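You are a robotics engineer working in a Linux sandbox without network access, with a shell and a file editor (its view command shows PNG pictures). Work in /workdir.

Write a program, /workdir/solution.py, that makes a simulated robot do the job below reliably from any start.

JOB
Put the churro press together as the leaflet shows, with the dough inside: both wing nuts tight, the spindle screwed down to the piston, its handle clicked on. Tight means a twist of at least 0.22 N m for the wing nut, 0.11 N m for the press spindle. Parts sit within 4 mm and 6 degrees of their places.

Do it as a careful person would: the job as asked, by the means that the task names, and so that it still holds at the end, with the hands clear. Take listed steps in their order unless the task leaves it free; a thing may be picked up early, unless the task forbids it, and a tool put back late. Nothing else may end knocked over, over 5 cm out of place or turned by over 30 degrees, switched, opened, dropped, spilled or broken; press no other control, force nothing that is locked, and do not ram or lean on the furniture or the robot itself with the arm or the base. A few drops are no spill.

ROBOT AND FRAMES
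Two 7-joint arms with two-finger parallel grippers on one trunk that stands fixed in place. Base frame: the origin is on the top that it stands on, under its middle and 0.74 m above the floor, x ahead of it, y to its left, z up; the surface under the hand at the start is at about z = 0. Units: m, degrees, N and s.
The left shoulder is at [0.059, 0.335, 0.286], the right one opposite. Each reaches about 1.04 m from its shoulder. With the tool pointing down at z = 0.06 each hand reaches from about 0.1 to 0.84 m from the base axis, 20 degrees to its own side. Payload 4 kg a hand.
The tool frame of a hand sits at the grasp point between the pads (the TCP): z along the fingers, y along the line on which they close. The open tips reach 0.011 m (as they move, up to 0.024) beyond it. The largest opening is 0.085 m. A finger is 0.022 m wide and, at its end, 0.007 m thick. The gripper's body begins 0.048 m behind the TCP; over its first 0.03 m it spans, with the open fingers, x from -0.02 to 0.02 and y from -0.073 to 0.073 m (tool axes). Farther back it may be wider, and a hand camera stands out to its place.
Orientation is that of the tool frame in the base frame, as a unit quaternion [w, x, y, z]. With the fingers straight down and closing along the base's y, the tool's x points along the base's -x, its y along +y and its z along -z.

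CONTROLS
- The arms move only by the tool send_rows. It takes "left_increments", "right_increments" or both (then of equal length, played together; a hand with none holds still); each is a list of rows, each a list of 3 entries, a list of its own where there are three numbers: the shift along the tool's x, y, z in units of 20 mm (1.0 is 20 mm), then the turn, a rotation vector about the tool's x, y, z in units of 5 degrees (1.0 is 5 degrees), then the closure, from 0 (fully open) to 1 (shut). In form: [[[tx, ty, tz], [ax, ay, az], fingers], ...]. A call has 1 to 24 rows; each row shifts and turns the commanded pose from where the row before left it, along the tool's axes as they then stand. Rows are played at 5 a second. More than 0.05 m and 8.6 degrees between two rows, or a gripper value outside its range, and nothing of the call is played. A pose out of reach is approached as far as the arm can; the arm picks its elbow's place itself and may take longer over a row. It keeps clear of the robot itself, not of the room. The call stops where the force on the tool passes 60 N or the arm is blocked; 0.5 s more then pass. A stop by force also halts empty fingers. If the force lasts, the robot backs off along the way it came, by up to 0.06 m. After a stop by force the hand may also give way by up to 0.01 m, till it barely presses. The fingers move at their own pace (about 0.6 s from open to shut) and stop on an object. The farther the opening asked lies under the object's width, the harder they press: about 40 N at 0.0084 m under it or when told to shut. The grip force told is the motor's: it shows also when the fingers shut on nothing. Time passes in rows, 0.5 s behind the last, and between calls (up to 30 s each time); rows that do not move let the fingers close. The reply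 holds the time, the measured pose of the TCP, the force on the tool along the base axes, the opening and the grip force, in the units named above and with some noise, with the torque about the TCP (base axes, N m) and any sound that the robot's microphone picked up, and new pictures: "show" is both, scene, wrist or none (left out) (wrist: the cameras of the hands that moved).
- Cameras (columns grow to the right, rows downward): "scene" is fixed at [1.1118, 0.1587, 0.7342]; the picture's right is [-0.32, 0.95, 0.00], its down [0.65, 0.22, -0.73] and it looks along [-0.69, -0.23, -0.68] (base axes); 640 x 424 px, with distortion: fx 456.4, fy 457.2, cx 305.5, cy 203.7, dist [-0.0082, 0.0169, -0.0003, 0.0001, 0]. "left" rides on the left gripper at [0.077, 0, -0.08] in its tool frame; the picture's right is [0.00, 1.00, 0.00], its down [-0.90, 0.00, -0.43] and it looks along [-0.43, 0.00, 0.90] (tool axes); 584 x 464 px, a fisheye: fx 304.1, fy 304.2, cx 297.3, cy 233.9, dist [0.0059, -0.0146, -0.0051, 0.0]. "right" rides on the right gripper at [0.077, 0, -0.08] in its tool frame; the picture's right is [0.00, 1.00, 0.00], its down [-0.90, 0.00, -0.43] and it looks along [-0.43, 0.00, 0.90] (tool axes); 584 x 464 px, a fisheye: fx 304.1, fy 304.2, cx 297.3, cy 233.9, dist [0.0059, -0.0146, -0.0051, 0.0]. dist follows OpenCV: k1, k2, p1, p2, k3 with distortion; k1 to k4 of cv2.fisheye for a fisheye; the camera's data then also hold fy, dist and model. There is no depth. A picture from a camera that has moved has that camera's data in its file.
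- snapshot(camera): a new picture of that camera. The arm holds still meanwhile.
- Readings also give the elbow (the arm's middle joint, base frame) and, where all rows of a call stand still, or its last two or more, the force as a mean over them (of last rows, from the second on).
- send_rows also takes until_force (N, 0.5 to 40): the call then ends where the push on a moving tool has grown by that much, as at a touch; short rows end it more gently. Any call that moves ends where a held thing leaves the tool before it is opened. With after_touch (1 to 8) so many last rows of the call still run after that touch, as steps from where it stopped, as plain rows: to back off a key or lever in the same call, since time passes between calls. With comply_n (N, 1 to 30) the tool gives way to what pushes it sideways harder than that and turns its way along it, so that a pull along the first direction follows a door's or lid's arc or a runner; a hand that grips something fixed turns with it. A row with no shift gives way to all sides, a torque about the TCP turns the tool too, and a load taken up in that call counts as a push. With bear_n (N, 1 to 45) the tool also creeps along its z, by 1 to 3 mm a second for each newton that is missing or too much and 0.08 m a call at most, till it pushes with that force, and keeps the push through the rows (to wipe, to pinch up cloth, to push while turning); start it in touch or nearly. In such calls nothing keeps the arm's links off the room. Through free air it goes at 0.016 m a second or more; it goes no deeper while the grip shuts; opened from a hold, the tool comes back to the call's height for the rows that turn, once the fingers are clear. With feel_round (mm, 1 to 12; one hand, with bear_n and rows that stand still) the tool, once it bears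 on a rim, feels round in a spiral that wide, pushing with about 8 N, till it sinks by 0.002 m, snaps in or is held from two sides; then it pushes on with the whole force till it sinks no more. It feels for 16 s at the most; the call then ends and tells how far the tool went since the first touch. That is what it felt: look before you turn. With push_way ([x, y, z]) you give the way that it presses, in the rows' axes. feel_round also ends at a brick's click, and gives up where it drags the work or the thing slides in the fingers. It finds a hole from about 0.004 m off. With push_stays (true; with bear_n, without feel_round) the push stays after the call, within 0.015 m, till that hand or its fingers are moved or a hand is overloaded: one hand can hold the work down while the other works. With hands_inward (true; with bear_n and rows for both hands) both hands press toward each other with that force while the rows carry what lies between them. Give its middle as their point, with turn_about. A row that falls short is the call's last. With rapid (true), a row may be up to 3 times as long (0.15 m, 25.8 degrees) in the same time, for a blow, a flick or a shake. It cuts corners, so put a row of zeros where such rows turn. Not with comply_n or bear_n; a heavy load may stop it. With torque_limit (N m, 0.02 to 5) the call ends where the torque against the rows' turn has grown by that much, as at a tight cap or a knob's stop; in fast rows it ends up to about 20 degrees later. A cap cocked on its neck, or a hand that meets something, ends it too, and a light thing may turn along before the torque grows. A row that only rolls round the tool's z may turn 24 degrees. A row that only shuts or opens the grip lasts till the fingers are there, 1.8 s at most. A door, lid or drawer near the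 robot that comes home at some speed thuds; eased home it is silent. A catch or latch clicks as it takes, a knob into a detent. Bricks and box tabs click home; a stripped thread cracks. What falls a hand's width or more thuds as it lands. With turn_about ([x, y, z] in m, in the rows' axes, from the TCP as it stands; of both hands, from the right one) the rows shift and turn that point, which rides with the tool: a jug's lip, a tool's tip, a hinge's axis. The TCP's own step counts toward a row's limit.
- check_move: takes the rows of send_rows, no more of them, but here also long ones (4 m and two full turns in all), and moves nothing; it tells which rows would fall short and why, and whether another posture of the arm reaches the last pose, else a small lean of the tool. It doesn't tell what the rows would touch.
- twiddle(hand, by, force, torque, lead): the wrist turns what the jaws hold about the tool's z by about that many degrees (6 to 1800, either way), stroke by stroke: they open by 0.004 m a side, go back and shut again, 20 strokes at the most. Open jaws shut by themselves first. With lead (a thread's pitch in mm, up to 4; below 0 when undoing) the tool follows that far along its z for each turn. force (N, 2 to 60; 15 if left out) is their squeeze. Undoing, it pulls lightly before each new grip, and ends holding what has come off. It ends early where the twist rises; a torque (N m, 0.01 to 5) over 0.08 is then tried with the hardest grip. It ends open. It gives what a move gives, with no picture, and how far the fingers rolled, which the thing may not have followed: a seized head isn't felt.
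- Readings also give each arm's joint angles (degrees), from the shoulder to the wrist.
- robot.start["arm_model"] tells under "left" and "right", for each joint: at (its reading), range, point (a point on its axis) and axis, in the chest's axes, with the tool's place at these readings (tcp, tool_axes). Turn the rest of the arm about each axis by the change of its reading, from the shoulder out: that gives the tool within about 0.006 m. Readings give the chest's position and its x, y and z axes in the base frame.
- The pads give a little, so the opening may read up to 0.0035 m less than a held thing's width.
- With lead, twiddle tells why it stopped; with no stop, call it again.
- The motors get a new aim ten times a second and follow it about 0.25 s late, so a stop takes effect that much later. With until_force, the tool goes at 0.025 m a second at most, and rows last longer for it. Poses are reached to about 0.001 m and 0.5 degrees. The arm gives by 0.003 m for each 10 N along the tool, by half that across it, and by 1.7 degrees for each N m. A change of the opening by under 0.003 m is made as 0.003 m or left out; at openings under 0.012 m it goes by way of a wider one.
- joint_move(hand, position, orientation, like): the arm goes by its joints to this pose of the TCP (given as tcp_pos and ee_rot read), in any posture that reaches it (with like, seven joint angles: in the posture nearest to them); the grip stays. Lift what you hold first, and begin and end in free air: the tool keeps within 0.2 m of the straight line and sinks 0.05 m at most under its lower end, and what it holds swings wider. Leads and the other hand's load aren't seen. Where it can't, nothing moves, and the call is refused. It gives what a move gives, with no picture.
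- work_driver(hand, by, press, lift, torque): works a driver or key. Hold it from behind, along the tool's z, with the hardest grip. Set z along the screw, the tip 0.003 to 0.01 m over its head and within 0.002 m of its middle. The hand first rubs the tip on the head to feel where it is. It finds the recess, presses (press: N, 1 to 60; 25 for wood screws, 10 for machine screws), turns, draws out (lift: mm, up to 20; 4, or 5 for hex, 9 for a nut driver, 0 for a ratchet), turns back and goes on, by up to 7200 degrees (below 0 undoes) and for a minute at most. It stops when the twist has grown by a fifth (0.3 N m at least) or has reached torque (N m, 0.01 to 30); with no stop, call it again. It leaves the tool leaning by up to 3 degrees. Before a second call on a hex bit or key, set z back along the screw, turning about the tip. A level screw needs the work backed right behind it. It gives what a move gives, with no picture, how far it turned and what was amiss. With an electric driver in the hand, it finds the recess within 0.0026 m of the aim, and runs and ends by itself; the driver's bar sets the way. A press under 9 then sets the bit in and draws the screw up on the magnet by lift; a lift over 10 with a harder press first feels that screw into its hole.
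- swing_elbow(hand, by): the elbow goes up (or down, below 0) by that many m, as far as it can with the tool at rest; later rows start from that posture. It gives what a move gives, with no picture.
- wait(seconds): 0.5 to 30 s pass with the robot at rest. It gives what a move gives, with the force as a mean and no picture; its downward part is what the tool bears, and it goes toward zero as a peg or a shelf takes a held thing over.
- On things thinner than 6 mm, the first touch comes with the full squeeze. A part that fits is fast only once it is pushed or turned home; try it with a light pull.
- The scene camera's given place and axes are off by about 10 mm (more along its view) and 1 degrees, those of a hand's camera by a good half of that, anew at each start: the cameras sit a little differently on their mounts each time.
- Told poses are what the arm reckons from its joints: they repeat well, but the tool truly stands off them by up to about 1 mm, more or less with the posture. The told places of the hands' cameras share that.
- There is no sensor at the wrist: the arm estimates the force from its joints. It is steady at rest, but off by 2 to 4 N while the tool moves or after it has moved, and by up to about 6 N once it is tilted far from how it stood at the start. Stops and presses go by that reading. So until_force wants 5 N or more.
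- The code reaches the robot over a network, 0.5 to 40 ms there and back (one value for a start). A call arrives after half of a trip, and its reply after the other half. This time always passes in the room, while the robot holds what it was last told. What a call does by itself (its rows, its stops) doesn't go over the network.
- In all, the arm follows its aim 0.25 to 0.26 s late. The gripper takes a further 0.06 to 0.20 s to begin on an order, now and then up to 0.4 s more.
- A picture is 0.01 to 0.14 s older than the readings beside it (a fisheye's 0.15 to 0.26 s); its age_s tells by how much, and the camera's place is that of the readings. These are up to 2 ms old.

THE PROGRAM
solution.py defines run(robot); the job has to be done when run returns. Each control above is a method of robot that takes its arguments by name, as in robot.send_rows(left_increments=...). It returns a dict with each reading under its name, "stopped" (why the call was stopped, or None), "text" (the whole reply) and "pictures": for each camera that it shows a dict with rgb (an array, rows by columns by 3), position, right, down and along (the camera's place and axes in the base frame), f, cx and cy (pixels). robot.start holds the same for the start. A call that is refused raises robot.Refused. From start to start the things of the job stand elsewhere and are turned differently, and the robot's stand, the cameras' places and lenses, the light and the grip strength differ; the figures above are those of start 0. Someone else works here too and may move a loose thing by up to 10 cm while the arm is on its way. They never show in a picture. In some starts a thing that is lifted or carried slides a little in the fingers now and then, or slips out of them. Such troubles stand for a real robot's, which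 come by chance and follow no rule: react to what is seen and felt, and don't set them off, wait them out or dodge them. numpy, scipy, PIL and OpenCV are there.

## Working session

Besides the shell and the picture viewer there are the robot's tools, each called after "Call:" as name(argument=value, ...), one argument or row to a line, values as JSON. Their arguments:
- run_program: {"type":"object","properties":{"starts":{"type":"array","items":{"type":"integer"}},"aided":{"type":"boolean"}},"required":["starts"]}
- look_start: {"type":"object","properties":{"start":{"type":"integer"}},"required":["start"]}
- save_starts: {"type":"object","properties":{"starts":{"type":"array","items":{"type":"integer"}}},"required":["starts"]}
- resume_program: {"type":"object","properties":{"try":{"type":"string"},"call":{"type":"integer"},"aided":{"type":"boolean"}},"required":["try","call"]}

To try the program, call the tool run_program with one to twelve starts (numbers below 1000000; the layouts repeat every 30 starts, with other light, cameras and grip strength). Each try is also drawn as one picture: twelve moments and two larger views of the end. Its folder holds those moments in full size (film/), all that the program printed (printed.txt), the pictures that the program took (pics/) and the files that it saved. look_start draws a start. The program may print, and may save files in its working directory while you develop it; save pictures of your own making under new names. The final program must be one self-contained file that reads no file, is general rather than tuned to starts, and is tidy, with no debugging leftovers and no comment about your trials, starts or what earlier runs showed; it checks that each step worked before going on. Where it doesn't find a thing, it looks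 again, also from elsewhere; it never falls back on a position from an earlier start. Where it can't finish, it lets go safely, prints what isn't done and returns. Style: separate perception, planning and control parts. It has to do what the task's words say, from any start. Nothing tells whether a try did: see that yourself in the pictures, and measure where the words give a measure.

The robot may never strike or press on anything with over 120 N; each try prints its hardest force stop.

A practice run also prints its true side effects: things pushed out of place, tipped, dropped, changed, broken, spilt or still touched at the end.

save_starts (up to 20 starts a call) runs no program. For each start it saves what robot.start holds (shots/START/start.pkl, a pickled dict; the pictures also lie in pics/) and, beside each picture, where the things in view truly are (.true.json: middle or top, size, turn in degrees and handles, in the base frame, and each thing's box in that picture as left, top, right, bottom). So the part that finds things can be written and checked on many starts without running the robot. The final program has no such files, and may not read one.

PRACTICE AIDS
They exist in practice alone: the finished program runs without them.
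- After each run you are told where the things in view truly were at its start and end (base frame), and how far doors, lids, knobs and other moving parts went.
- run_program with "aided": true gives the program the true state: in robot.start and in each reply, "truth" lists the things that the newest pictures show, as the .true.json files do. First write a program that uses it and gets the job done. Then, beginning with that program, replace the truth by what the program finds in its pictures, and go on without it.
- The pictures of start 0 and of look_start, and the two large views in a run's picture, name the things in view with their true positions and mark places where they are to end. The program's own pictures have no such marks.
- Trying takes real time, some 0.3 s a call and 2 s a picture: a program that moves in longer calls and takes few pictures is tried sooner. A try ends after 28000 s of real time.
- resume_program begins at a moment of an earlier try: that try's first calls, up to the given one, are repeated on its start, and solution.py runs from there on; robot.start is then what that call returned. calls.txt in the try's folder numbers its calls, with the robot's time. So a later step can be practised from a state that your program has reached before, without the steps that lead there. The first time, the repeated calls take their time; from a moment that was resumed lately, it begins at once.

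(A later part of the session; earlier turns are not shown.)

```bash
cd /workdir; cat src/5_job.py; cat dev/hook.py
```

```text
# ======================================================================================================
# The job
# ======================================================================================================

PARK = np.array([0.27, 0.51, 0.42])
PARK_POSTURE = (-40, 0, 0, 90, 0, 90, 0)
ATTEMPTS = 5
STROKE_START, STROKE_END = 110, -70
NUT_TWIST = 0.5         # N m over the free reading; the reading strays by up to 0.15
SPINDLE_TWIST = 0.12    # the pads slip on the knob before it gets much tighter
PROBES = [(0, 0), *((1.3 * MM * np.cos(a), 1.3 * MM * np.sin(a)) for a in np.radians([0, 180, 60, 240, 120, 300]))]


class Job:
    def __init__(self, robot):
        self.link = Link(robot)
        self.arms = {side: Arm(self.link, side) for side in SIDES}
        self.bench = Bench()
        self.arm = None
        self.calibrated = set()
        self.done = []

    # Moving about

    def travel(self, goal, lowest=0):
        self.arm.travel(goal, surfaces(self.bench.things()), lowest)

    def parking_pose(self, arm):
        return arm.reach.pointing_down(PARK * (1, np.sign(arm.reach.shoulder[1]), 1))

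    def park(self):
        if self.arm:
            self.arm.gap = FULL_GAP
            self.travel(self.parking_pose(self.arm))
            self.arm = None

    def use(self, side):
        """Makes this arm the working one; the other goes out of the way."""
        if self.arm is not self.arms[side]:
            self.park()
            self.arm = self.arms[side]
        if side not in self.calibrated:
            self.calibrate()
        return self.arm

    def easiest_side(self, place):
        """The arm that gets to this place best with its fingers straight down."""
        def cost(arm):
            tool = arm.reach.pointing_down(place)
            return min(arm.reach.strain(tool), 100 + apart(tool, arm.reach.within(tool))[0]) - (arm is self.arm)
        return min(self.arms.values(), key=cost).side

    def look_down(self, place, z, roll=0):
        self.arm.gap = FULL_GAP
        self.travel(self.arm.reach.within(self.arm.reach.pointing_down((*place[:2], z), roll)))
        return self.arm.look()

    # Finding things

    def get_ready(self):
        """Parks both arms with their elbows up and finds the stand and the trays roughly."""
        pictures = self.link.readings["pictures"]
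        scene = Camera(pictures["scene"])
        views = [View(pictures["scene"], scene), *(arm.view(pictures[arm.side]) for arm in self.arms.values())]
        for arm in self.arms.values():
            if arm.aim[2, 3] < OVER_EVERYTHING - 0.01:
                arm.play(straight(arm.aim, at_height(arm.aim, OVER_EVERYTHING)))
            arm.go_by_joints(self.parking_pose(arm), PARK_POSTURE)
        views.append(View(self.link.call("snapshot", camera="scene")["pictures"]["scene"], scene))
        lookouts = [(arm, (x, y * np.sign(arm.reach.shoulder[1]), OVER_EVERYTHING))
                    for arm in self.arms.values() for x, y in ((0.55, 0.05), (0.5, 0.35))]
        while True:
            plates = [middle for middle, area in patches(views, "red", (0.45, 0), 0.5) if area > 0.009]
            self.bench.trays = [middle for middle, area in patches(views, "tray", (0.45, 0), 0.5)[:2] if area > 0.02]
            if (plates and len(self.bench.trays) == 2) or not lookouts:
                break
            arm, place = lookouts.pop()
            arm.follow(straight(arm.aim, arm.reach.within(arm.reach.pointing_down(place))))
            views.append(arm.look())
            arm.follow(straight(arm.aim, self.parking_pose(arm)))
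        if not plates:
            raise Stuck("the stand is nowhere to be seen")
        self.bench.stand = Thing(STAND, shift(*plates[0]))

    def calibrate(self):
        """Looks at the stand with the hand turned four ways to learn how the camera sits on its mount."""
        bench, sightings = self.bench, []
        z = surfaces(bench.press().values())[:, 2].max() + 0.06
        for roll in (-40, -120, 40, 120, 80, 0, -80, -130):
            view = self.look_down(bench.stand.place, z, roll)
            poses = propose(STAND, view, bench.stand.place, 0.12, 0, 2)
            stand = max((fit(Thing(STAND, pose), view, bench.parts_on(Thing(STAND, pose)), UNCALIBRATED) for pose in poses),
                        key=lambda thing: thing.worth)
            if stand.worth > GOOD_FIT:
                sightings = [(v, s) for v, s in sightings if norm(s.place - stand.place) < 0.035] + [(view, stand)]
                bench.stand = Thing(STAND, at_height(upright(facing(stand, heading(bench.stand.pose))), 0))
            if len(sightings) >= 4:
                stand, worth = calibrate(self.arm.camera, sightings[-4:], bench)
                if worth > GOOD_FIT:
                    bench.stand = stand
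                    self.calibrated.add(self.arm.side)
                    return
                self.arm.camera.mount = np.eye(4)
        raise Stuck(f"the {self.arm.side} camera does not make out the stand")

    def hunt(self, part):
        """Looks over the trays, then about the stand, until the part is found."""
        bench = self.bench
        shoulder = (self.arm or self.arms["right"]).reach.shoulder[:2]
        trays = sorted(bench.trays, key=lambda tray: (tuple(tray) in self.emptied, norm(tray - shoulder)))
        for roll, centre in [(roll, centre) for roll in (0, 100, -100) for centre in [*trays, bench.stand.place[:2]]]:
            if any(thing.model is part.model for thing in bench.loose):
                return
            self.use(self.easiest_side((*centre, 0.2)))
            bench.survey(self.look_down(centre, 0.27, roll), centre, 0.2)
            self.emptied.add(tuple(centre))
        if not any(thing.model is part.model for thing in bench.loose):
            raise Stuck(f"the {part.name} is nowhere to be seen")

    def look_at_press(self):
        view = self.arm.look()
        if not self.bench.see_stand(view, self.arm.held):
            raise Setback("the stand is not where it was")
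        return view

    # Taking a part

    def plan(self, part):
        self.hunt(part)
        reaches = {side: arm.reach for side, arm in self.arms.items()}
        found = [plan for thing in self.bench.loose if thing.model is part.model
                 for plan in plans(part, thing, self.bench, reaches)]

        def cost(plan):
            if self.arm is not self.arms[plan.side]:
                return plan.cost + 2
            return plan.cost + abs(wrap(plan.yaw - yaw_of(self.arm.aim))) / 500

        if not found:
            raise Stuck(f"neither hand gets at the {part.name}")
        return min(found, key=cost)

    def take(self, part):
        """Takes the part off its tray. Gives the plan by which it did."""
        plan = self.plan(part)
        arm = self.use(plan.side)
        arm.gap = open_gap(part)
        tool = facing(plan.thing, plan.yaw) @ holding(part, plan.lean)
        self.travel(arm.reach.within(at_height(tool, OVER_LOOSE_PARTS + 0.035)))
        arm.raise_elbow()
        self.bench.survey(arm.look(), plan.thing.place, 0.14)

        plan = self.plan(part)
        arm = self.use(plan.side)
        arm.gap = open_gap(part)
        hold, over = holding(part, plan.lean), part.model.height - part.tips * MM + 0.012
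        self.travel(raised(facing(plan.thing, plan.yaw) @ hold, over))
        thing = fit(plan.thing, arm.look(), self.bench.things(without=plan.thing), ON_TABLE)
        if thing.worth < GOOD_FIT:
            raise Setback("it is not where it was")
        pose = at_height(upright(facing(thing, plan.yaw)), TRAY_FLOOR)
        arm.follow([raised(pose @ hold, over - 0.006)])
        if arm.lower(pose @ hold, 8) and arm.pose[2, 3] > (pose @ hold)[2, 3] + 2.5 * MM:
            raise Setback("the fingers met something on their way down")
        self.grip(part)
        arm.load = Thing(part.model, inv(arm.pose) @ facing(thing, plan.yaw))
        arm.load.pose[1, 3] = 0
        self.bench.loose.remove(plan.thing)
        self.see_load(arm.look())
        return plan

    def grip(self, part):
        arm = self.arm
        gap = arm.set_fingers(part.squeeze * MM)
        if part.squeeze:
            arm.rest()
            if arm.reading("grasp_force") < 0.6:
                raise Setback("the fingers feel nothing")
        elif not -4 < gap / MM - part.width < 2:
            raise Setback(f"the fingers closed to {gap / MM:.1f} mm")

    def see_load(self, view):
        """Brings up to date how the part lies in the fingers."""
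        arm = self.arm
        thing = fit(arm.held[0], view, (), IN_HAND)
        slid = fit(arm.held[0], view, (), LOOSELY)
        if slid.worth > thing.worth + 0.12:
            thing = fit(slid, view, (), LOOSELY)
        if thing.worth > GOOD_FIT:
            arm.load = Thing(thing.model, inv(arm.pose) @ thing.pose, thing.worth)
        return thing.worth > GOOD_FIT

    # Putting it on the stand

    def tool_for(self, part, height, way_round):
        return self.bench.seat(part, height) @ turn("z", way_round) @ inv(self.arm.load.pose)

    def line_up(self, part, way_round):
        """Looks at the stand, the part's guide and the part in the fingers."""
        view, bench = self.look_at_press(), self.bench
        self.see_load(view)
        for guide in bench.fitted:
            if guide.name == part.guide:
                thing = bench.see_part(guide, view, IN_HAND, self.arm.held)
                if thing.worth > 0.65 and share_shown(thing, view, self.arm.held) > 0.4:
                    bench.fitted[guide] = inv(bench.stand.pose) @ thing.pose

    def put_in(self, part, way_round):
        """Carries the held part over its place and lowers it in, without letting go."""
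        arm, bench = self.arm, self.bench
        height = passing_height(part, bench)
        for _ in range(3):
            before = bench.stand.pose
            self.travel(arm.reach.within(self.tool_for(part, height + 10, way_round)))
            self.line_up(part, way_round)
            if apart(before, bench.stand.pose)[0] < 0.01:
                break
            way_round = min(placings(part, bench, arm.reach, inv(arm.load.pose)), default=(0, way_round))[1]
        arm.follow(straight(arm.aim, self.tool_for(part, height, way_round)))
        for probe in PROBES if part.on_dough else PROBES[:3]:
            arm.follow(straight(arm.aim, self.tool_for(part, part.entry + 12, way_round), 0.03))
            self.line_up(part, way_round)
            arm.follow([shift(*probe) @ self.tool_for(part, part.entry + 5, way_round)])
            goal = shift(*probe) @ self.tool_for(part, part.release, way_round)
            touched = arm.lower(goal if part.on_dough else raised(goal, -6 * MM), 6 if part.on_dough else 7)
            if touched and not part.on_dough and arm.pose[2, 3] > goal[2, 3] + 2.5 * MM:
                arm.press(10, 3, feel_round=4)
            if arm.pose[2, 3] < goal[2, 3] + 2.5 * MM:
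                return
            arm.rise(self.tool_for(part, part.entry + 12, way_round)[2, 3] - arm.aim[2, 3])
        raise Setback("it does not go in")

    def note_fitted(self, part, height):
        self.bench.fitted[part] = at_height(upright(inv(self.bench.stand.pose) @ self.arm.held[0].pose), height * MM)

    def withdraw(self, part):
        """Lets go and draws the hand up till it is clear of the press."""
        arm = self.arm
        arm.let_go(open_gap(part))
        top = surfaces(self.bench.press().values())[:, 2].max()
        arm.rise(top + 0.045 - arm.aim[2, 3])

    def confirm(self, part, height):
        """Looks whether the part sits in its place at this height, if need be from other sides."""
        bench, arm = self.bench, self.arm
        for roll in (None, 0, 90, -90):
            if roll is not None:
                self.look_down(bench.seat(part, 0)[:3, 3], arm.aim[2, 3], roll)
            thing = bench.see_part(part, self.look_at_press(), ON_PRESS)
            off = inv(bench.seat(part, height)) @ thing.pose
            if thing.worth > GOOD_FIT and norm(off[:3, 3]) < 3.5 * MM:
                bench.fitted[part] = inv(bench.stand.pose) @ thing.pose
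                return
        raise Setback("it is not seen in its place")

    # Screwing and clicking

    def grip_on_press(self, part, roll):
        """Takes hold of a part that sits on the press, with the fingers straight down and about this roll."""
        bench = self.bench
        hold = holding(part, 0)
        arm = self.use(self.easiest_side((bench.press()[part.name].pose @ hold)[:3, 3]))

        def tool():
            thing = bench.press()[part.name]
            return upright(facing(thing, yaw_of(arm.reach.pointing_down(thing.place, roll)))) @ hold

        arm.gap = open_gap(part)
        over = part.model.height - part.tips * MM + 0.012
        self.travel(arm.reach.within(raised(tool(), over)))
        thing = bench.see_part(part, self.look_at_press(), ON_PRESS)
        if thing.worth > GOOD_FIT:
            bench.fitted[part] = inv(bench.stand.pose) @ thing.pose
        arm.follow([raised(tool(), over - 0.006)])
        if arm.lower(tool(), 8) and arm.pose[2, 3] > tool()[2, 3] + 2.5 * MM:
            raise Setback("the fingers met something on their way down")
        self.grip(part)
        arm.load = Thing(part.model, inv(hold))

    def screw(self, part):
        """Screws the held part down, half a turn at a stroke, until it is tight."""
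        arm = self.arm
        axis = arm.aim
        lowest = axis[2, 3] - (self.bench.fitted[part][2, 3] - part.seat * MM)
        to_go = (axis[2, 3] - lowest) / (part.pitch * MM) * 360
        turned, free, late = 0, [], []

        def roll_by(degrees, pace, **options):
            z = max(lowest, arm.aim[2, 3] - max(degrees, 0) / 360 * part.pitch * MM)
            goal = shift(*axis[:2, 3], z) @ turn("z", yaw_of(arm.aim) - degrees) @ DOWN
            return arm.play(straight(arm.aim, goal, spin=-degrees, turn_pace=pace), **options)

        while turned < to_go + 900:
            room = arm.reach.roll(arm.aim) - STROKE_END
            if room < 3:
                load = arm.load
                arm.let_go(open_gap(part) + 0.01 * (part.model is NUT))
                roll_by(-180, 23)
                self.grip(part)
                arm.load = load
                continue
            before = arm.reach.roll(arm.aim)
            near = turned > to_go - 300
            stopped = roll_by(min(room, 45) if near else room, 7.5 if near else 23, torque_limit=0.35)
            turned += before - arm.reach.roll(arm.aim)
            twist = arm.twist() - np.median(free or [0.05])
            if not near and not stopped:
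                free.append(arm.reading("torque")[2])
            elif part.model is NUT:
                while twist > 0.17 and arm.reach.roll(arm.aim) > -MOST_ROLL:
                    if twist > NUT_TWIST:
                        return
                    roll_by(5, 5)
                    twist = arm.twist() - np.median(free or [0.05])
            else:
                late.append(twist)
                if turned > to_go + 150 and np.mean(late[-4:]) > SPINDLE_TWIST:
                    return
        raise Setback("it does not get tight")

    def click(self, part):
        """Presses on the handle's hub with shut fingers until it is heard to snap."""
        bench = self.bench
        place = bench.seat(part, part.release)[:3, 3] + (0, 0, part.model.height + tip_reach(0))
        arm = self.use(self.easiest_side(place))
        arm.gap = 0
        self.travel(arm.reach.within(arm.reach.pointing_down(place + (0, 0, 0.025))))
        self.look_at_press()
        tool = arm.reach.pointing_down((*bench.seat(part, 0)[:2, 3], place[2]))
        arm.follow(straight(arm.aim, raised(tool, 0.008)))
        arm.lower(raised(tool, -0.008), 6)
        for force in (14, 24, 34, 45, 45):
            if self.snapped():
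                break
            arm.press(force, 8)
        arm.rise(0.04 + arm.pose[2, 3] - arm.aim[2, 3])
        if not self.snapped():
            raise Setback("it was not heard to click")

    def snapped(self):
        return any("snap" in sound or "click" in sound for sound in self.link.sounds)

    # The steps

    def fit_part(self, part):
        bench = self.bench
        self.link.sounds.clear()
        if part not in bench.fitted:
            plan = self.take(part)
            self.put_in(part, plan.way_round)
            self.note_fitted(part, part.release if part.pitch else part.seat)
            if not part.pitch or plan.lean:
                self.withdraw(part)
                self.confirm(part, part.release if part.pitch else part.seat)
        if part.pitch:
            if not self.arm.load:
                self.grip_on_press(part, STROKE_START - 90 * (part.model is NUT))
            self.screw(part)
            self.note_fitted(part, part.seat)
            self.withdraw(part)
        elif part.model is HANDLE:
            self.click(part)
            self.arm.set_fingers(FULL_GAP)
        else:
            return
        self.confirm(part, part.seat)

    def recover(self, part):
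        arm = self.arm
        if arm:
            arm.let_go(open_gap(part))
            arm.rise(0.05)

    def run(self):
        self.emptied = set()
        self.get_ready()
        for part in PARTS:
            for _ in range(ATTEMPTS):
                try:
                    self.fit_part(part)
                    break
                except Setback as setback:
                    print(f"{part.name}: {setback}")
                    self.recover(part)
            else:
                raise Stuck(f"the {part.name} could not be fitted")
            self.done.append(part)
            print(f"{part.name}: done")


def run(robot):
    job = Job(robot)
    try:
        job.run()
    except (Stuck, Setback) as reason:
        print(f"Giving up: {reason}. Not done:", ", ".join(part.name for part in PARTS if part not in job.done))
    job.park()


# ---- development hook (not part of the final program) ----
import sys, pickle, time, traceback
_N={'churro press stand':STAND,'star nozzle':NOZZLE,'press barrel':BARREL,'churro dough plug':DOUGH,'press piston':PISTON,'press crossbar':CROSSBAR,'wing nut':NUT,'press spindle':SPINDLE,'press handle':HANDLE}
_NM={STAND:'stand',NOZZLE:'nozzle',BARREL:'barrel',DOUGH:'dough',PISTON:'piston',CROSSBAR:'crossbar',NUT:'nut',SPINDLE:'spindle',HANDLE:'handle'}
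_S=dict(truth=[],n=0,fits=[],pics={},t=0)
_log=open('log.txt','w')
def _w(*a): print(*a,file=_log,flush=True)
def _where(k=3):
    fs=[f.name for f in traceback.extract_stack()[:-2] if f.name not in('<genexpr>','<listcomp>','<lambda>','_call','_fit','run','_run','<module>')]
    return '.'.join(fs[-k:])
_call0=Link.call
def _call(self,control,**a):
    r=_call0(self,control,**a); _S['n']+=1
    if r.get('truth') is not None: _S['truth']=r['truth']
    side=a.get('hand') or a.get('camera') or ('left' if 'left_increments' in a else 'right'); l=self.readings
    if side=='scene' or control=='check_move': _w(_S['n'],control,side,r['text'][:200] if control=='check_move' else ''); return r
    T=frame(l[side+'_tcp_pos'],Rotation.from_quat(np.roll(l[side+'_ee_rot'],-1)).as_matrix())
    rows=a.get(side+'_increments'); opt=' '.join(f'{k}={v}' for k,v in a.items() if k in('until_force','bear_n','feel_round','torque_limit'))
    extra=' | '.join(x for x in r['text'].split('\n') if x.startswith('heard') or 'first touch' in x)
    if control!='snapshot':
        _w(f"{_S['n']} t{l['time_s']:.0f} {side[0].upper()} {_where()} {control if control!='send_rows' else len(rows)} {opt} p{(T[:3,3]*1e3).round(1).tolist()} y{yaw_of(T):.0f} J7 {l[side+'_joint angles'][6]:.0f} J3 {l[side+'_joint angles'][2]:.0f} e{l[side+'_elbow'][2]:.2f} F{l[side+'_contact_force']} T{l[side+'_torque'][2]} g{l[side+'_finger_gap']*1e3:.1f}/{l[side+'_grasp_force']}",(r['stopped'] or '')[:110],extra)
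    else: _w(_S['n'],'snapshot',side,_where(2))
    return r
Link.call=_call
_fit0=fit
def _fit(thing,view,others,slack):
    out=_fit0(thing,view,others,slack); w=_where(2); m=thing.model
    tr=[t for t in _S['truth'] if _N.get(t['name']) is m]; e=''; tp=None
    if tr:
        c=carry(out.pose,(0,0,m.height/2)); t=min(tr,key=lambda t:norm(c-t['centre'])); tp=t
        e=f"err{((c[:2]-t['centre'][:2])*1e3).round(1).tolist()} z{out.place[2]*1e3-t['foot_top_z'][0]*1e3:.1f} yaw{wrap(2*(heading(out.pose)-t['yaw']))/2 if not m.is_round else 0:.1f} ttilt{t['tilt']}"
    if 'search' not in w or out.worth>0.5:
        d=inv(thing.pose)@out.pose
        _w(f"      fit {w} {_NM[m]} q{out.worth:.2f} at{(out.place*1e3).round(1).tolist()} h{heading(out.pose):.1f} tilt{slant(out.pose):.1f} moved{(d[:3,3]*1e3).round(1).tolist()} {e}")
    key=id(view.picture['rgb'])
    if key not in _S['pics']: _S['pics'][key]=(_S['n'],view.picture)
    _S['fits'].append(dict(n=_S['pics'][key][0],where=w,model=_NM[m],guess=thing.pose,pose=out.pose,worth=out.worth,slack=slack,mount=view.camera.mount.copy(),white=view.camera.white,
        hand=view.hand and view.hand.pose,gap=view.hand and 2*view.hand.model.shapes[3].low[1],others=[(_NM[o.model],o.pose) for o in others],truth=tp))
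    return out
fit=_fit
_cal0=calibrate
def calibrate(camera,sightings,bench):
    s,q=_cal0(camera,sightings,bench); m=camera.mount
    _w('      CAL',(s.place*1e3).round(1),round(heading(s.pose),1),'q%.2f'%q,(m[:3,3]*1e3).round(1),(Rotation.from_matrix(m[:3,:3]).as_rotvec()*1e3).round(1)); return s,q
_plan0=Job.plan
def _plan(self,part,*a):
    p=_plan0(self,part,*a); _w(f'      PLAN {part.name} {p.side} lean {p.lean} yaw {p.yaw:.0f} way {p.way_round} cost {p.cost:.1f} at {(p.thing.place*1e3).round()}'); return p
Job.plan=_plan
_print=print
def print(*a,**k):
    if 'file' in k: return _print(*a,**k)
    _print(*a); _print('>>>>',*a,file=_log,flush=True)
_run0=run
def run(robot):
    t0=time.time()
    try: _run0(robot)
    except BaseException:
        _w(traceback.format_exc()); _print(traceback.format_exc()[-900:])
    pics={n:dict(p,rgb=cv2.imencode('.png',p['rgb'])[1]) for n,p in _S['pics'].values()}
    pickle.dump(dict(fits=_S['fits'],pics=pics),open('fits.pkl','wb')); _w('real',round(time.time()-t0))
```

```bash
cd /workdir; ls runs | tail -30; nproc; free -g; ls runs/021*/ ; cat runs/021*/printed.txt | head -40; grep -v "      fit" runs/021*/log.txt | sed -n 1,130p | cut -c1-200
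```

```text
002_start1
004_start0
005_start3
006_start3
007_start3
008_start3
009_start3
010_start3
011_start3
012_start3
013_start3
014_start3
015_start3
016_start3
017_start3
018_start3
019_start3
020_start16
020_start22
021_start3
2
               total        used        free      shared  buff/cache   available
Mem:               3           0           3           0           0           3
Swap:              0           0           0
calls.txt
film
film.png
fits.pkl
log.txt
pics
printed.txt
solution.py
nozzle: done
barrel: done
dough: done
piston: done
crossbar: done
first wing nut: done
second wing nut: done
spindle: it does not get tight
spindle: it slipped out of the fingers
spindle: it slipped out of the fingers
spindle: send_rows was refused: row 1 steps farther than a row can; nothing moved
spindle: send_rows was refused: row 1 steps farther than a row can; nothing moved
Giving up: the spindle could not be fitted. Not done: spindle, handle
1 t1 L _run_code.get_ready.play 3  p[427.4, 169.3, 369.7] y0 J7 149 J3 -31 e0.69 F[1.0, 0.5, -0.7] T0.09 g85.1/0.0  
2 t9 L _run_code.get_ready.go_by_joints joint_move  p[270.1, 510.5, 419.8] y-140 J7 0 J3 7 e0.70 F[-0.7, 0.1, -1.7] T0.14 g85.1/0.0  
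3 t10 R _run_code.get_ready.play 2  p[498.9, -216.1, 370.6] y0 J7 147 J3 -55 e0.66 F[1.0, -0.5, -0.7] T0.05 g85.1/0.1  
4 t18 R _run_code.get_ready.go_by_joints joint_move  p[270.5, -509.8, 419.6] y141 J7 2 J3 -5 e0.71 F[0.7, 0.3, -0.9] T0.27 g85.1/0.1  
5 snapshot scene 
6 t24 R travel.follow.play 23  p[525.8, 41.6, 263.3] y179 J7 -54 J3 -38 e0.58 F[-0.2, -0.7, -0.8] T0.15 g85.1/0.1  
7 snapshot right look_down.look
8 t28 R travel.follow.play 15  p[550.8, 37.1, 263.5] y97 J7 -127 J3 -20 e0.57 F[-0.3, -0.3, -0.4] T0.18 g85.1/0.1  
9 snapshot right look_down.look
10 t34 R travel.follow.play 24  p[546.1, 27.7, 263.6] y-103 J7 22 J3 -50 e0.56 F[-0.7, 0.6, -1.8] T0.27 g85.1/0.1  
11 snapshot right look_down.look
12 t38 R travel.follow.play 15  p[542.5, 42.7, 263.1] y-22 J7 98 J3 -64 e0.53 F[1.1, -0.4, -0.4] T0.09 g85.1/0.0  
13 snapshot right look_down.look
      CAL [542.5  35.2   0. ] -85.1 q0.87 [-0.6  5.5  2.2] [-5.2  5.3 14.8]
14 t43 R travel.follow.play 22  p[512.5, -221.2, 269.9] y-166 J7 -16 J3 -42 e0.66 F[0.5, 0.2, -1.1] T0.4 g85.1/0.0  
15 snapshot right look_down.look
      PLAN nozzle right lean 0 yaw 195 way 315 cost 5.1 at [ 601. -171.    3.]
16 t48 R travel.follow.play 9  p[602.1, -171.3, 150.1] y-165 J7 -21 J3 -36 e0.57 F[-0.3, 0.9, 0.0] T0.32 g69.3/0.1  
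17 t50 R fit_part.take.raise_elbow swing_elbow  p[601.7, -171.0, 150.1] y-165 J7 -3 J3 -3 e0.60 F[0.5, -0.9, -1.5] T0.15 g69.3/0.1  
18 snapshot right take.look
      PLAN nozzle right lean 0 yaw 195 way 315 cost 5.1 at [ 601. -170.    4.]
19 t52 R travel.follow.play 5  p[601.2, -170.1, 57.7] y-165 J7 -3 J3 -3 e0.56 F[0.3, -0.4, 0.0] T0.31 g69.3/0.0  
20 snapshot right take.look
21 t54 R take.follow.play 3  p[600.9, -169.4, 52.0] y-165 J7 -4 J3 -3 e0.56 F[0.1, 0.6, -0.2] T0.3 g69.3/0.0  
22 t55 R take.lower.play 5 until_force=8 p[601.1, -169.2, 37.7] y-165 J7 -4 J3 -3 e0.55 F[-0.2, 0.1, 0.2] T0.23 g69.3/0.0  
23 t57 R grip.set_fingers.play 1  p[601.2, -169.2, 37.7] y-165 J7 -4 J3 -3 e0.55 F[0.2, 0.2, 0.3] T0.22 g44.9/38.1  
24 snapshot right take.look
25 t60 R travel.follow.play 15  p[543.0, 36.0, 262.9] y-130 J7 9 J3 -11 e0.59 F[-0.2, -0.3, -3.3] T0.25 g44.9/37.9  
26 snapshot right look_at_press.look
27 t62 R put_in.follow.play 3  p[544.0, 35.4, 253.1] y-130 J7 9 J3 -11 e0.59 F[-0.1, -0.9, -3.1] T0.35 g44.9/37.7  
28 t64 R put_in.follow.play 7  p[543.2, 35.2, 119.4] y-130 J7 8 J3 -10 e0.56 F[0.8, 0.0, -1.5] T-0.01 g44.9/38.3  
29 snapshot right look_at_press.look
30 t65 R put_in.follow.play 3  p[542.7, 35.9, 112.9] y-130 J7 7 J3 -10 e0.55 F[-0.2, 0.9, -1.5] T0.26 g44.9/37.5  
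31 t67 R put_in.lower.play 7 until_force=7 p[542.8, 36.6, 96.6] y-130 J7 7 J3 -10 e0.55 F[-0.5, -0.5, -1.7] T0.23 g44.9/37.7 stopped in row 7 (right hand): the force on the tool changed by as much as 
32 t68 R let_go.set_fingers.play 1  p[542.9, 36.6, 96.8] y-130 J7 7 J3 -10 e0.55 F[-0.6, -0.5, 0.1] T0.22 g69.5/0.1  
33 t70 R withdraw.rise.play 11  p[542.2, 36.4, 248.6] y-130 J7 9 J3 -11 e0.59 F[-0.1, 0.4, -1.3] T0.06 g69.5/0.1  
34 t71 R withdraw.rise.go_by_joints joint_move  p[542.4, 36.3, 248.4] y-130 J7 9 J3 -11 e0.59 F[-0.1, 0.4, -1.3] T0.06 g69.5/0.0  
35 snapshot right look_at_press.look
>>>> nozzle: done
      PLAN barrel right lean 0 yaw 225 way 330 cost 0.7 at [ 450. -285.    3.]
36 t75 R travel.follow.play 15  p[450.4, -284.9, 150.1] y-135 J7 34 J3 -8 e0.67 F[0.3, 0.1, -0.7] T0.2 g76.3/0.1  
37 t76 R fit_part.take.raise_elbow swing_elbow  p[450.3, -284.9, 150.1] y-135 J7 34 J3 -8 e0.67 F[0.3, 0.2, -0.7] T0.21 g76.3/0.1  
38 snapshot right take.look
      PLAN barrel right lean 0 yaw 225 way 330 cost 0.7 at [ 451. -285.    5.]
39 t79 R travel.follow.play 3  p[451.0, -285.2, 123.4] y-135 J7 34 J3 -7 e0.67 F[-0.3, -0.5, -0.9] T0.15 g76.3/0.1  
40 snapshot right take.look
41 t80 R take.follow.play 3  p[451.3, -285.1, 117.4] y-135 J7 33 J3 -7 e0.66 F[0.1, -0.9, -0.8] T0.09 g76.3/0.0  
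42 t82 R take.lower.play 9 until_force=8 p[450.8, -284.6, 86.9] y-135 J7 33 J3 -7 e0.65 F[0.4, -0.3, -0.1] T0.4 g76.3/0.0  
43 t84 R grip.set_fingers.play 1  p[450.9, -284.6, 87.1] y-135 J7 33 J3 -7 e0.65 F[0.5, -0.1, -0.2] T0.33 g54.8/37.1  
44 snapshot right take.look
45 t88 R travel.follow.play 18  p[542.8, 36.1, 310.6] y-115 J7 23 J3 -15 e0.58 F[-1.6, -2.3, -1.9] T0.09 g54.8/37.4  
46 snapshot right look_at_press.look
47 t89 R put_in.follow.play 3  p[542.3, 35.8, 300.6] y-115 J7 23 J3 -15 e0.58 F[-1.2, 0.5, -2.1] T0.2 g54.8/37.5  
48 t91 R put_in.follow.play 7  p[543.0, 35.7, 177.0] y-115 J7 21 J3 -15 e0.57 F[-0.1, -0.6, -1.2] T0.2 g54.8/37.0  
49 snapshot right look_at_press.look
50 t92 R put_in.follow.play 3  p[543.1, 36.2, 170.7] y-115 J7 21 J3 -15 e0.57 F[-0.3, -1.2, -1.6] T0.16 g54.8/37.3  
51 t94 R put_in.lower.play 8 until_force=7 p[543.0, 36.3, 150.2] y-115 J7 21 J3 -15 e0.56 F[-0.7, 0.5, -0.2] T0.36 g54.8/37.7 stopped in row 8 (right hand): the force on the tool changed by as much as
52 t95 R let_go.set_fingers.play 1  p[543.0, 36.3, 150.2] y-115 J7 21 J3 -15 e0.56 F[-0.3, 0.8, -0.5] T0.36 g76.3/0.0  
53 t97 R withdraw.rise.play 7  p[542.6, 37.0, 249.0] y-115 J7 22 J3 -15 e0.58 F[0.2, 1.8, -0.8] T0.15 g76.3/0.0  
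54 t98 R withdraw.rise.go_by_joints joint_move  p[542.7, 36.9, 248.8] y-115 J7 22 J3 -15 e0.58 F[0.3, 1.8, -0.5] T0.14 g76.3/0.0  
55 snapshot right look_at_press.look
>>>> barrel: done
      PLAN dough right lean 0 yaw 240 way 330 cost 3.5 at [ 599. -286.    3.]
56 t102 R travel.follow.play 15  p[598.6, -286.5, 149.4] y-120 J7 48 J3 -13 e0.61 F[0.0, -1.1, -0.4] T0.22 g68.4/0.0  
57 t103 R fit_part.take.raise_elbow swing_elbow  p[598.7, -286.4, 149.7] y-120 J7 48 J3 -13 e0.61 F[-0.1, -1.0, -0.3] T0.21 g68.4/0.1  
58 snapshot right take.look
      PLAN dough right lean 0 yaw 240 way 330 cost 3.5 at [ 601. -286.    3.]
59 t105 R travel.follow.play 4  p[600.3, -285.5, 81.7] y-120 J7 47 J3 -12 e0.58 F[-0.5, 1.0, -0.1] T0.32 g68.4/0.2  
60 snapshot right take.look
61 t107 R take.follow.play 3  p[600.1, -285.1, 77.1] y-120 J7 47 J3 -12 e0.58 F[-0.2, 1.1, 0.9] T0.26 g68.4/0.0  
62 t108 R take.lower.play 6 until_force=8 p[600.2, -285.1, 56.6] y-120 J7 47 J3 -12 e0.57 F[0.0, 0.1, -0.5] T0.23 g68.4/0.0  
63 t110 R grip.set_fingers.play 1  p[600.3, -285.0, 56.9] y-120 J7 47 J3 -12 e0.57 F[0.3, 0.1, -0.5] T0.23 g41.1/3.7 stopped in row 1 (right hand): the held thing left the tool; the commanded pose is 
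64 t111 R grip.set_fingers.play 1  p[600.3, -285.0, 57.0] y-120 J7 47 J3 -12 e0.57 F[0.3, 0.2, -0.3] T0.24 g40.7/2.8  
65 t112 R grip.rest.play 2  p[600.3, -285.0, 56.9] y-120 J7 47 J3 -12 e0.57 F[0.3, 0.2, -0.3] T0.24 g41.1/3.4  
66 snapshot right take.look
67 t116 R travel.follow.play 18  p[543.3, 36.3, 283.5] y-115 J7 22 J3 -15 e0.58 F[0.0, -0.7, -0.6] T0.19 g40.7/3.0  
68 snapshot right look_at_press.look
69 t117 R put_in.follow.play 3  p[543.5, 36.0, 272.8] y-115 J7 22 J3 -15 e0.58 F[0.0, -0.4, -2.7] T0.29 g40.7/2.9  
70 t118 R put_in.follow.play 4  p[543.5, 36.1, 221.4] y-115 J7 21 J3 -15 e0.58 F[0.2, 1.3, -1.5] T0.19 g40.7/3.1  
71 snapshot right look_at_press.look
72 t120 R put_in.follow.play 3  p[543.4, 36.0, 214.6] y-115 J7 21 J3 -15 e0.58 F[0.8, 1.0, -0.5] T0.25 g40.7/2.8  
73 t122 R put_in.lower.play 10 until_force=6 p[543.9, 36.6, 181.1] y-115 J7 21 J3 -15 e0.57 F[-0.2, -0.4, -1.0] T0.36 g40.7/2.7  
74 t123 R let_go.set_fingers.play 1  p[543.7, 36.6, 181.5] y-115 J7 21 J3 -15 e0.57 F[-0.4, -1.1, -0.9] T0.21 g67.5/0.1  
75 t125 R withdraw.rise.play 5  p[543.4, 36.3, 249.1] y-115 J7 22 J3 -15 e0.58 F[0.0, 0.3, -1.5] T0.02 g67.5/0.0  
76 t125 R withdraw.rise.go_by_joints joint_move  p[543.4, 36.4, 248.8] y-115 J7 22 J3 -15 e0.58 F[0.1, 0.2, -1.5] T0.02 g67.5/0.0  
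77 snapshot right look_at_press.look
>>>> dough: done
      PLAN piston right lean 0 yaw 240 way 345 cost 4.1 at [ 452. -169.    4.]
78 t129 R travel.follow.play 12  p[451.9, -169.1, 149.8] y-120 J7 30 J3 -14 e0.66 F[0.1, 0.5, 0.5] T0.15 g41.6/0.1  
79 t130 R fit_part.take.raise_elbow swing_elbow  p[452.0, -169.1, 150.0] y-120 J7 30 J3 -14 e0.66 F[0.2, 0.4, 0.5] T0.14 g41.6/0.1  
80 snapshot right take.look
      PLAN piston right lean 0 yaw 240 way 345 cost 4.1 at [ 451. -169.    5.]
81 t132 R travel.follow.play 4  p[450.6, -169.3, 88.0] y-120 J7 28 J3 -13 e0.64 F[0.9, 0.3, 0.6] T0.22 g41.6/0.1  
82 snapshot right take.look
83 t133 R take.follow.play 3  p[450.3, -169.9, 80.7] y-120 J7 28 J3 -12 e0.64 F[0.8, 0.4, 0.4] T0.23 g41.6/0.0  
84 t135 R take.lower.play 7 until_force=8 p[450.6, -169.6, 59.0] y-120 J7 27 J3 -12 e0.62 F[-0.2, 0.3, 0.4] T0.31 g41.6/0.0  
85 t137 R grip.set_fingers.play 1  p[450.6, -169.6, 59.0] y-120 J7 27 J3 -12 e0.62 F[-0.2, 0.1, 0.6] T0.31 g18.0/37.8  
86 snapshot right take.look
87 t140 R travel.follow.play 15  p[541.7, 35.7, 281.9] y-100 J7 36 J3 -19 e0.58 F[-0.5, -0.7, 1.1] T0.05 g18.0/37.6  
88 snapshot right look_at_press.look
89 t142 R put_in.follow.play 3  p[541.6, 34.5, 272.9] y-100 J7 36 J3 -19 e0.59 F[0.3, -0.4, 0.7] T0.17 g18.0/37.8  
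90 t143 R put_in.follow.play 4  p[541.8, 34.8, 221.0] y-100 J7 35 J3 -19 e0.58 F[0.6, -0.1, -1.8] T0.15 g18.0/37.9  
91 snapshot right look_at_press.look
92 t144 R put_in.follow.play 3  p[542.0, 35.1, 213.3] y-100 J7 35 J3 -19 e0.58 F[0.0, 0.0, -0.6] T0.36 g18.0/37.6  
93 t147 R put_in.lower.play 9 until_force=6 p[542.1, 35.4, 184.4] y-100 J7 35 J3 -19 e0.57 F[0.2, -0.3, 0.0] T0.62 g18.0/37.9  
94 t148 R let_go.set_fingers.play 1  p[542.2, 35.4, 184.5] y-100 J7 35 J3 -19 e0.58 F[0.3, -0.3, 0.3] T0.63 g41.6/0.1  
95 t149 R withdraw.rise.play 5  p[541.3, 36.1, 249.2] y-100 J7 36 J3 -19 e0.59 F[0.2, 0.3, 0.0] T0.27 g41.6/0.1  
96 t150 R withdraw.rise.go_by_joints joint_move  p[541.4, 35.9, 248.8] y-100 J7 36 J3 -19 e0.59 F[0.2, 0.2, 0.1] T0.27 g41.6/0.0  
97 snapshot right look_at_press.look
>>>> piston: done
98 t156 R travel.follow.play 24  p[269.7, -510.2, 420.1] y140 J7 -2 J3 20 e0.70 F[-0.3, -0.4, -0.6] T0.24 g84.7/0.1  
99 t160 L travel.follow.play 21  p[540.3, 34.8, 262.7] y108 J7 26 J3 -36 e0.60 F[-0.6, 1.7, 0.4] T0.06 g85.1/0.0  
100 snapshot left look_down.look
101 t164 L travel.follow.play 14  p[540.9, 38.0, 262.5] y28 J7 98 J3 -54 e0.58 F[-0.4, 1.1, -1.1] T-0.04 g85.1/0.0  
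102 snapshot left look_down.look
103 t170 L travel.follow.play 24  p[545.2, 35.9, 263.3] y-172 J7 -47 J3 -19 e0.61 F[-1.0, 0.9, -0.4] T-0.03 g85.1/0.1  
104 t171 L travel.follow.play 1  p[545.2, 35.9, 263.2] y-172 J7 -47 J3 -19 e0.61 F[-0.9, 0.9, -0.4] T-0.03 g85.1/0.1  
105 snapshot left look_down.look
106 t174 L travel.follow.play 14  p[536.8, 34.3, 262.6] y-92 J7 -119 J3 0 e0.62 F[0.2, 0.4, 0.2] T0.08 g85.1/0.1  
107 snapshot left look_down.look
      CAL [ 5.428e+02  3.480e+01 -1.000e-01] -85.3 q0.84 [-1.2  1.7 -8.2] [5.8 4.5 2.1]
108 t179 L travel.follow.play 16  p[514.7, 282.7, 269.8] y173 J7 -6 J3 -19 e0.67 F[0.0, 0.7, -0.6] T-0.01 g85.1/0.0  
109 snapshot left look_down.look
      PLAN crossbar left lean 0 yaw 88 way 180 cost 0.1 at [541. 255.   4.]
110 t184 L travel.follow.play 17  p[539.4, 254.6, 149.2] y88 J7 63 J3 -36 e0.62 F[-0.8, 1.3, -1.9] T0.1 g53.2/0.1  
111 t186 L fit_part.take.raise_elbow swing_elbow  p[539.4, 254.5, 149.4] y88 J7 74 J3 -16 e0.64 F[0.6, 1.1, -1.2] T0.06 g53.2/0.0  
112 snapshot left take.look
      PLAN crossbar left lean 0 yaw 88 way 180 cost 0.1 at [541. 256.   4.]
113 t188 L travel.follow.play 5  p[539.5, 255.3, 53.0] y88 J7 72 J3 -14 e0.59 F[-0.5, 1.1, 0.0] T0.08 g53.2/0.0  
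114 snapshot left take.look
```

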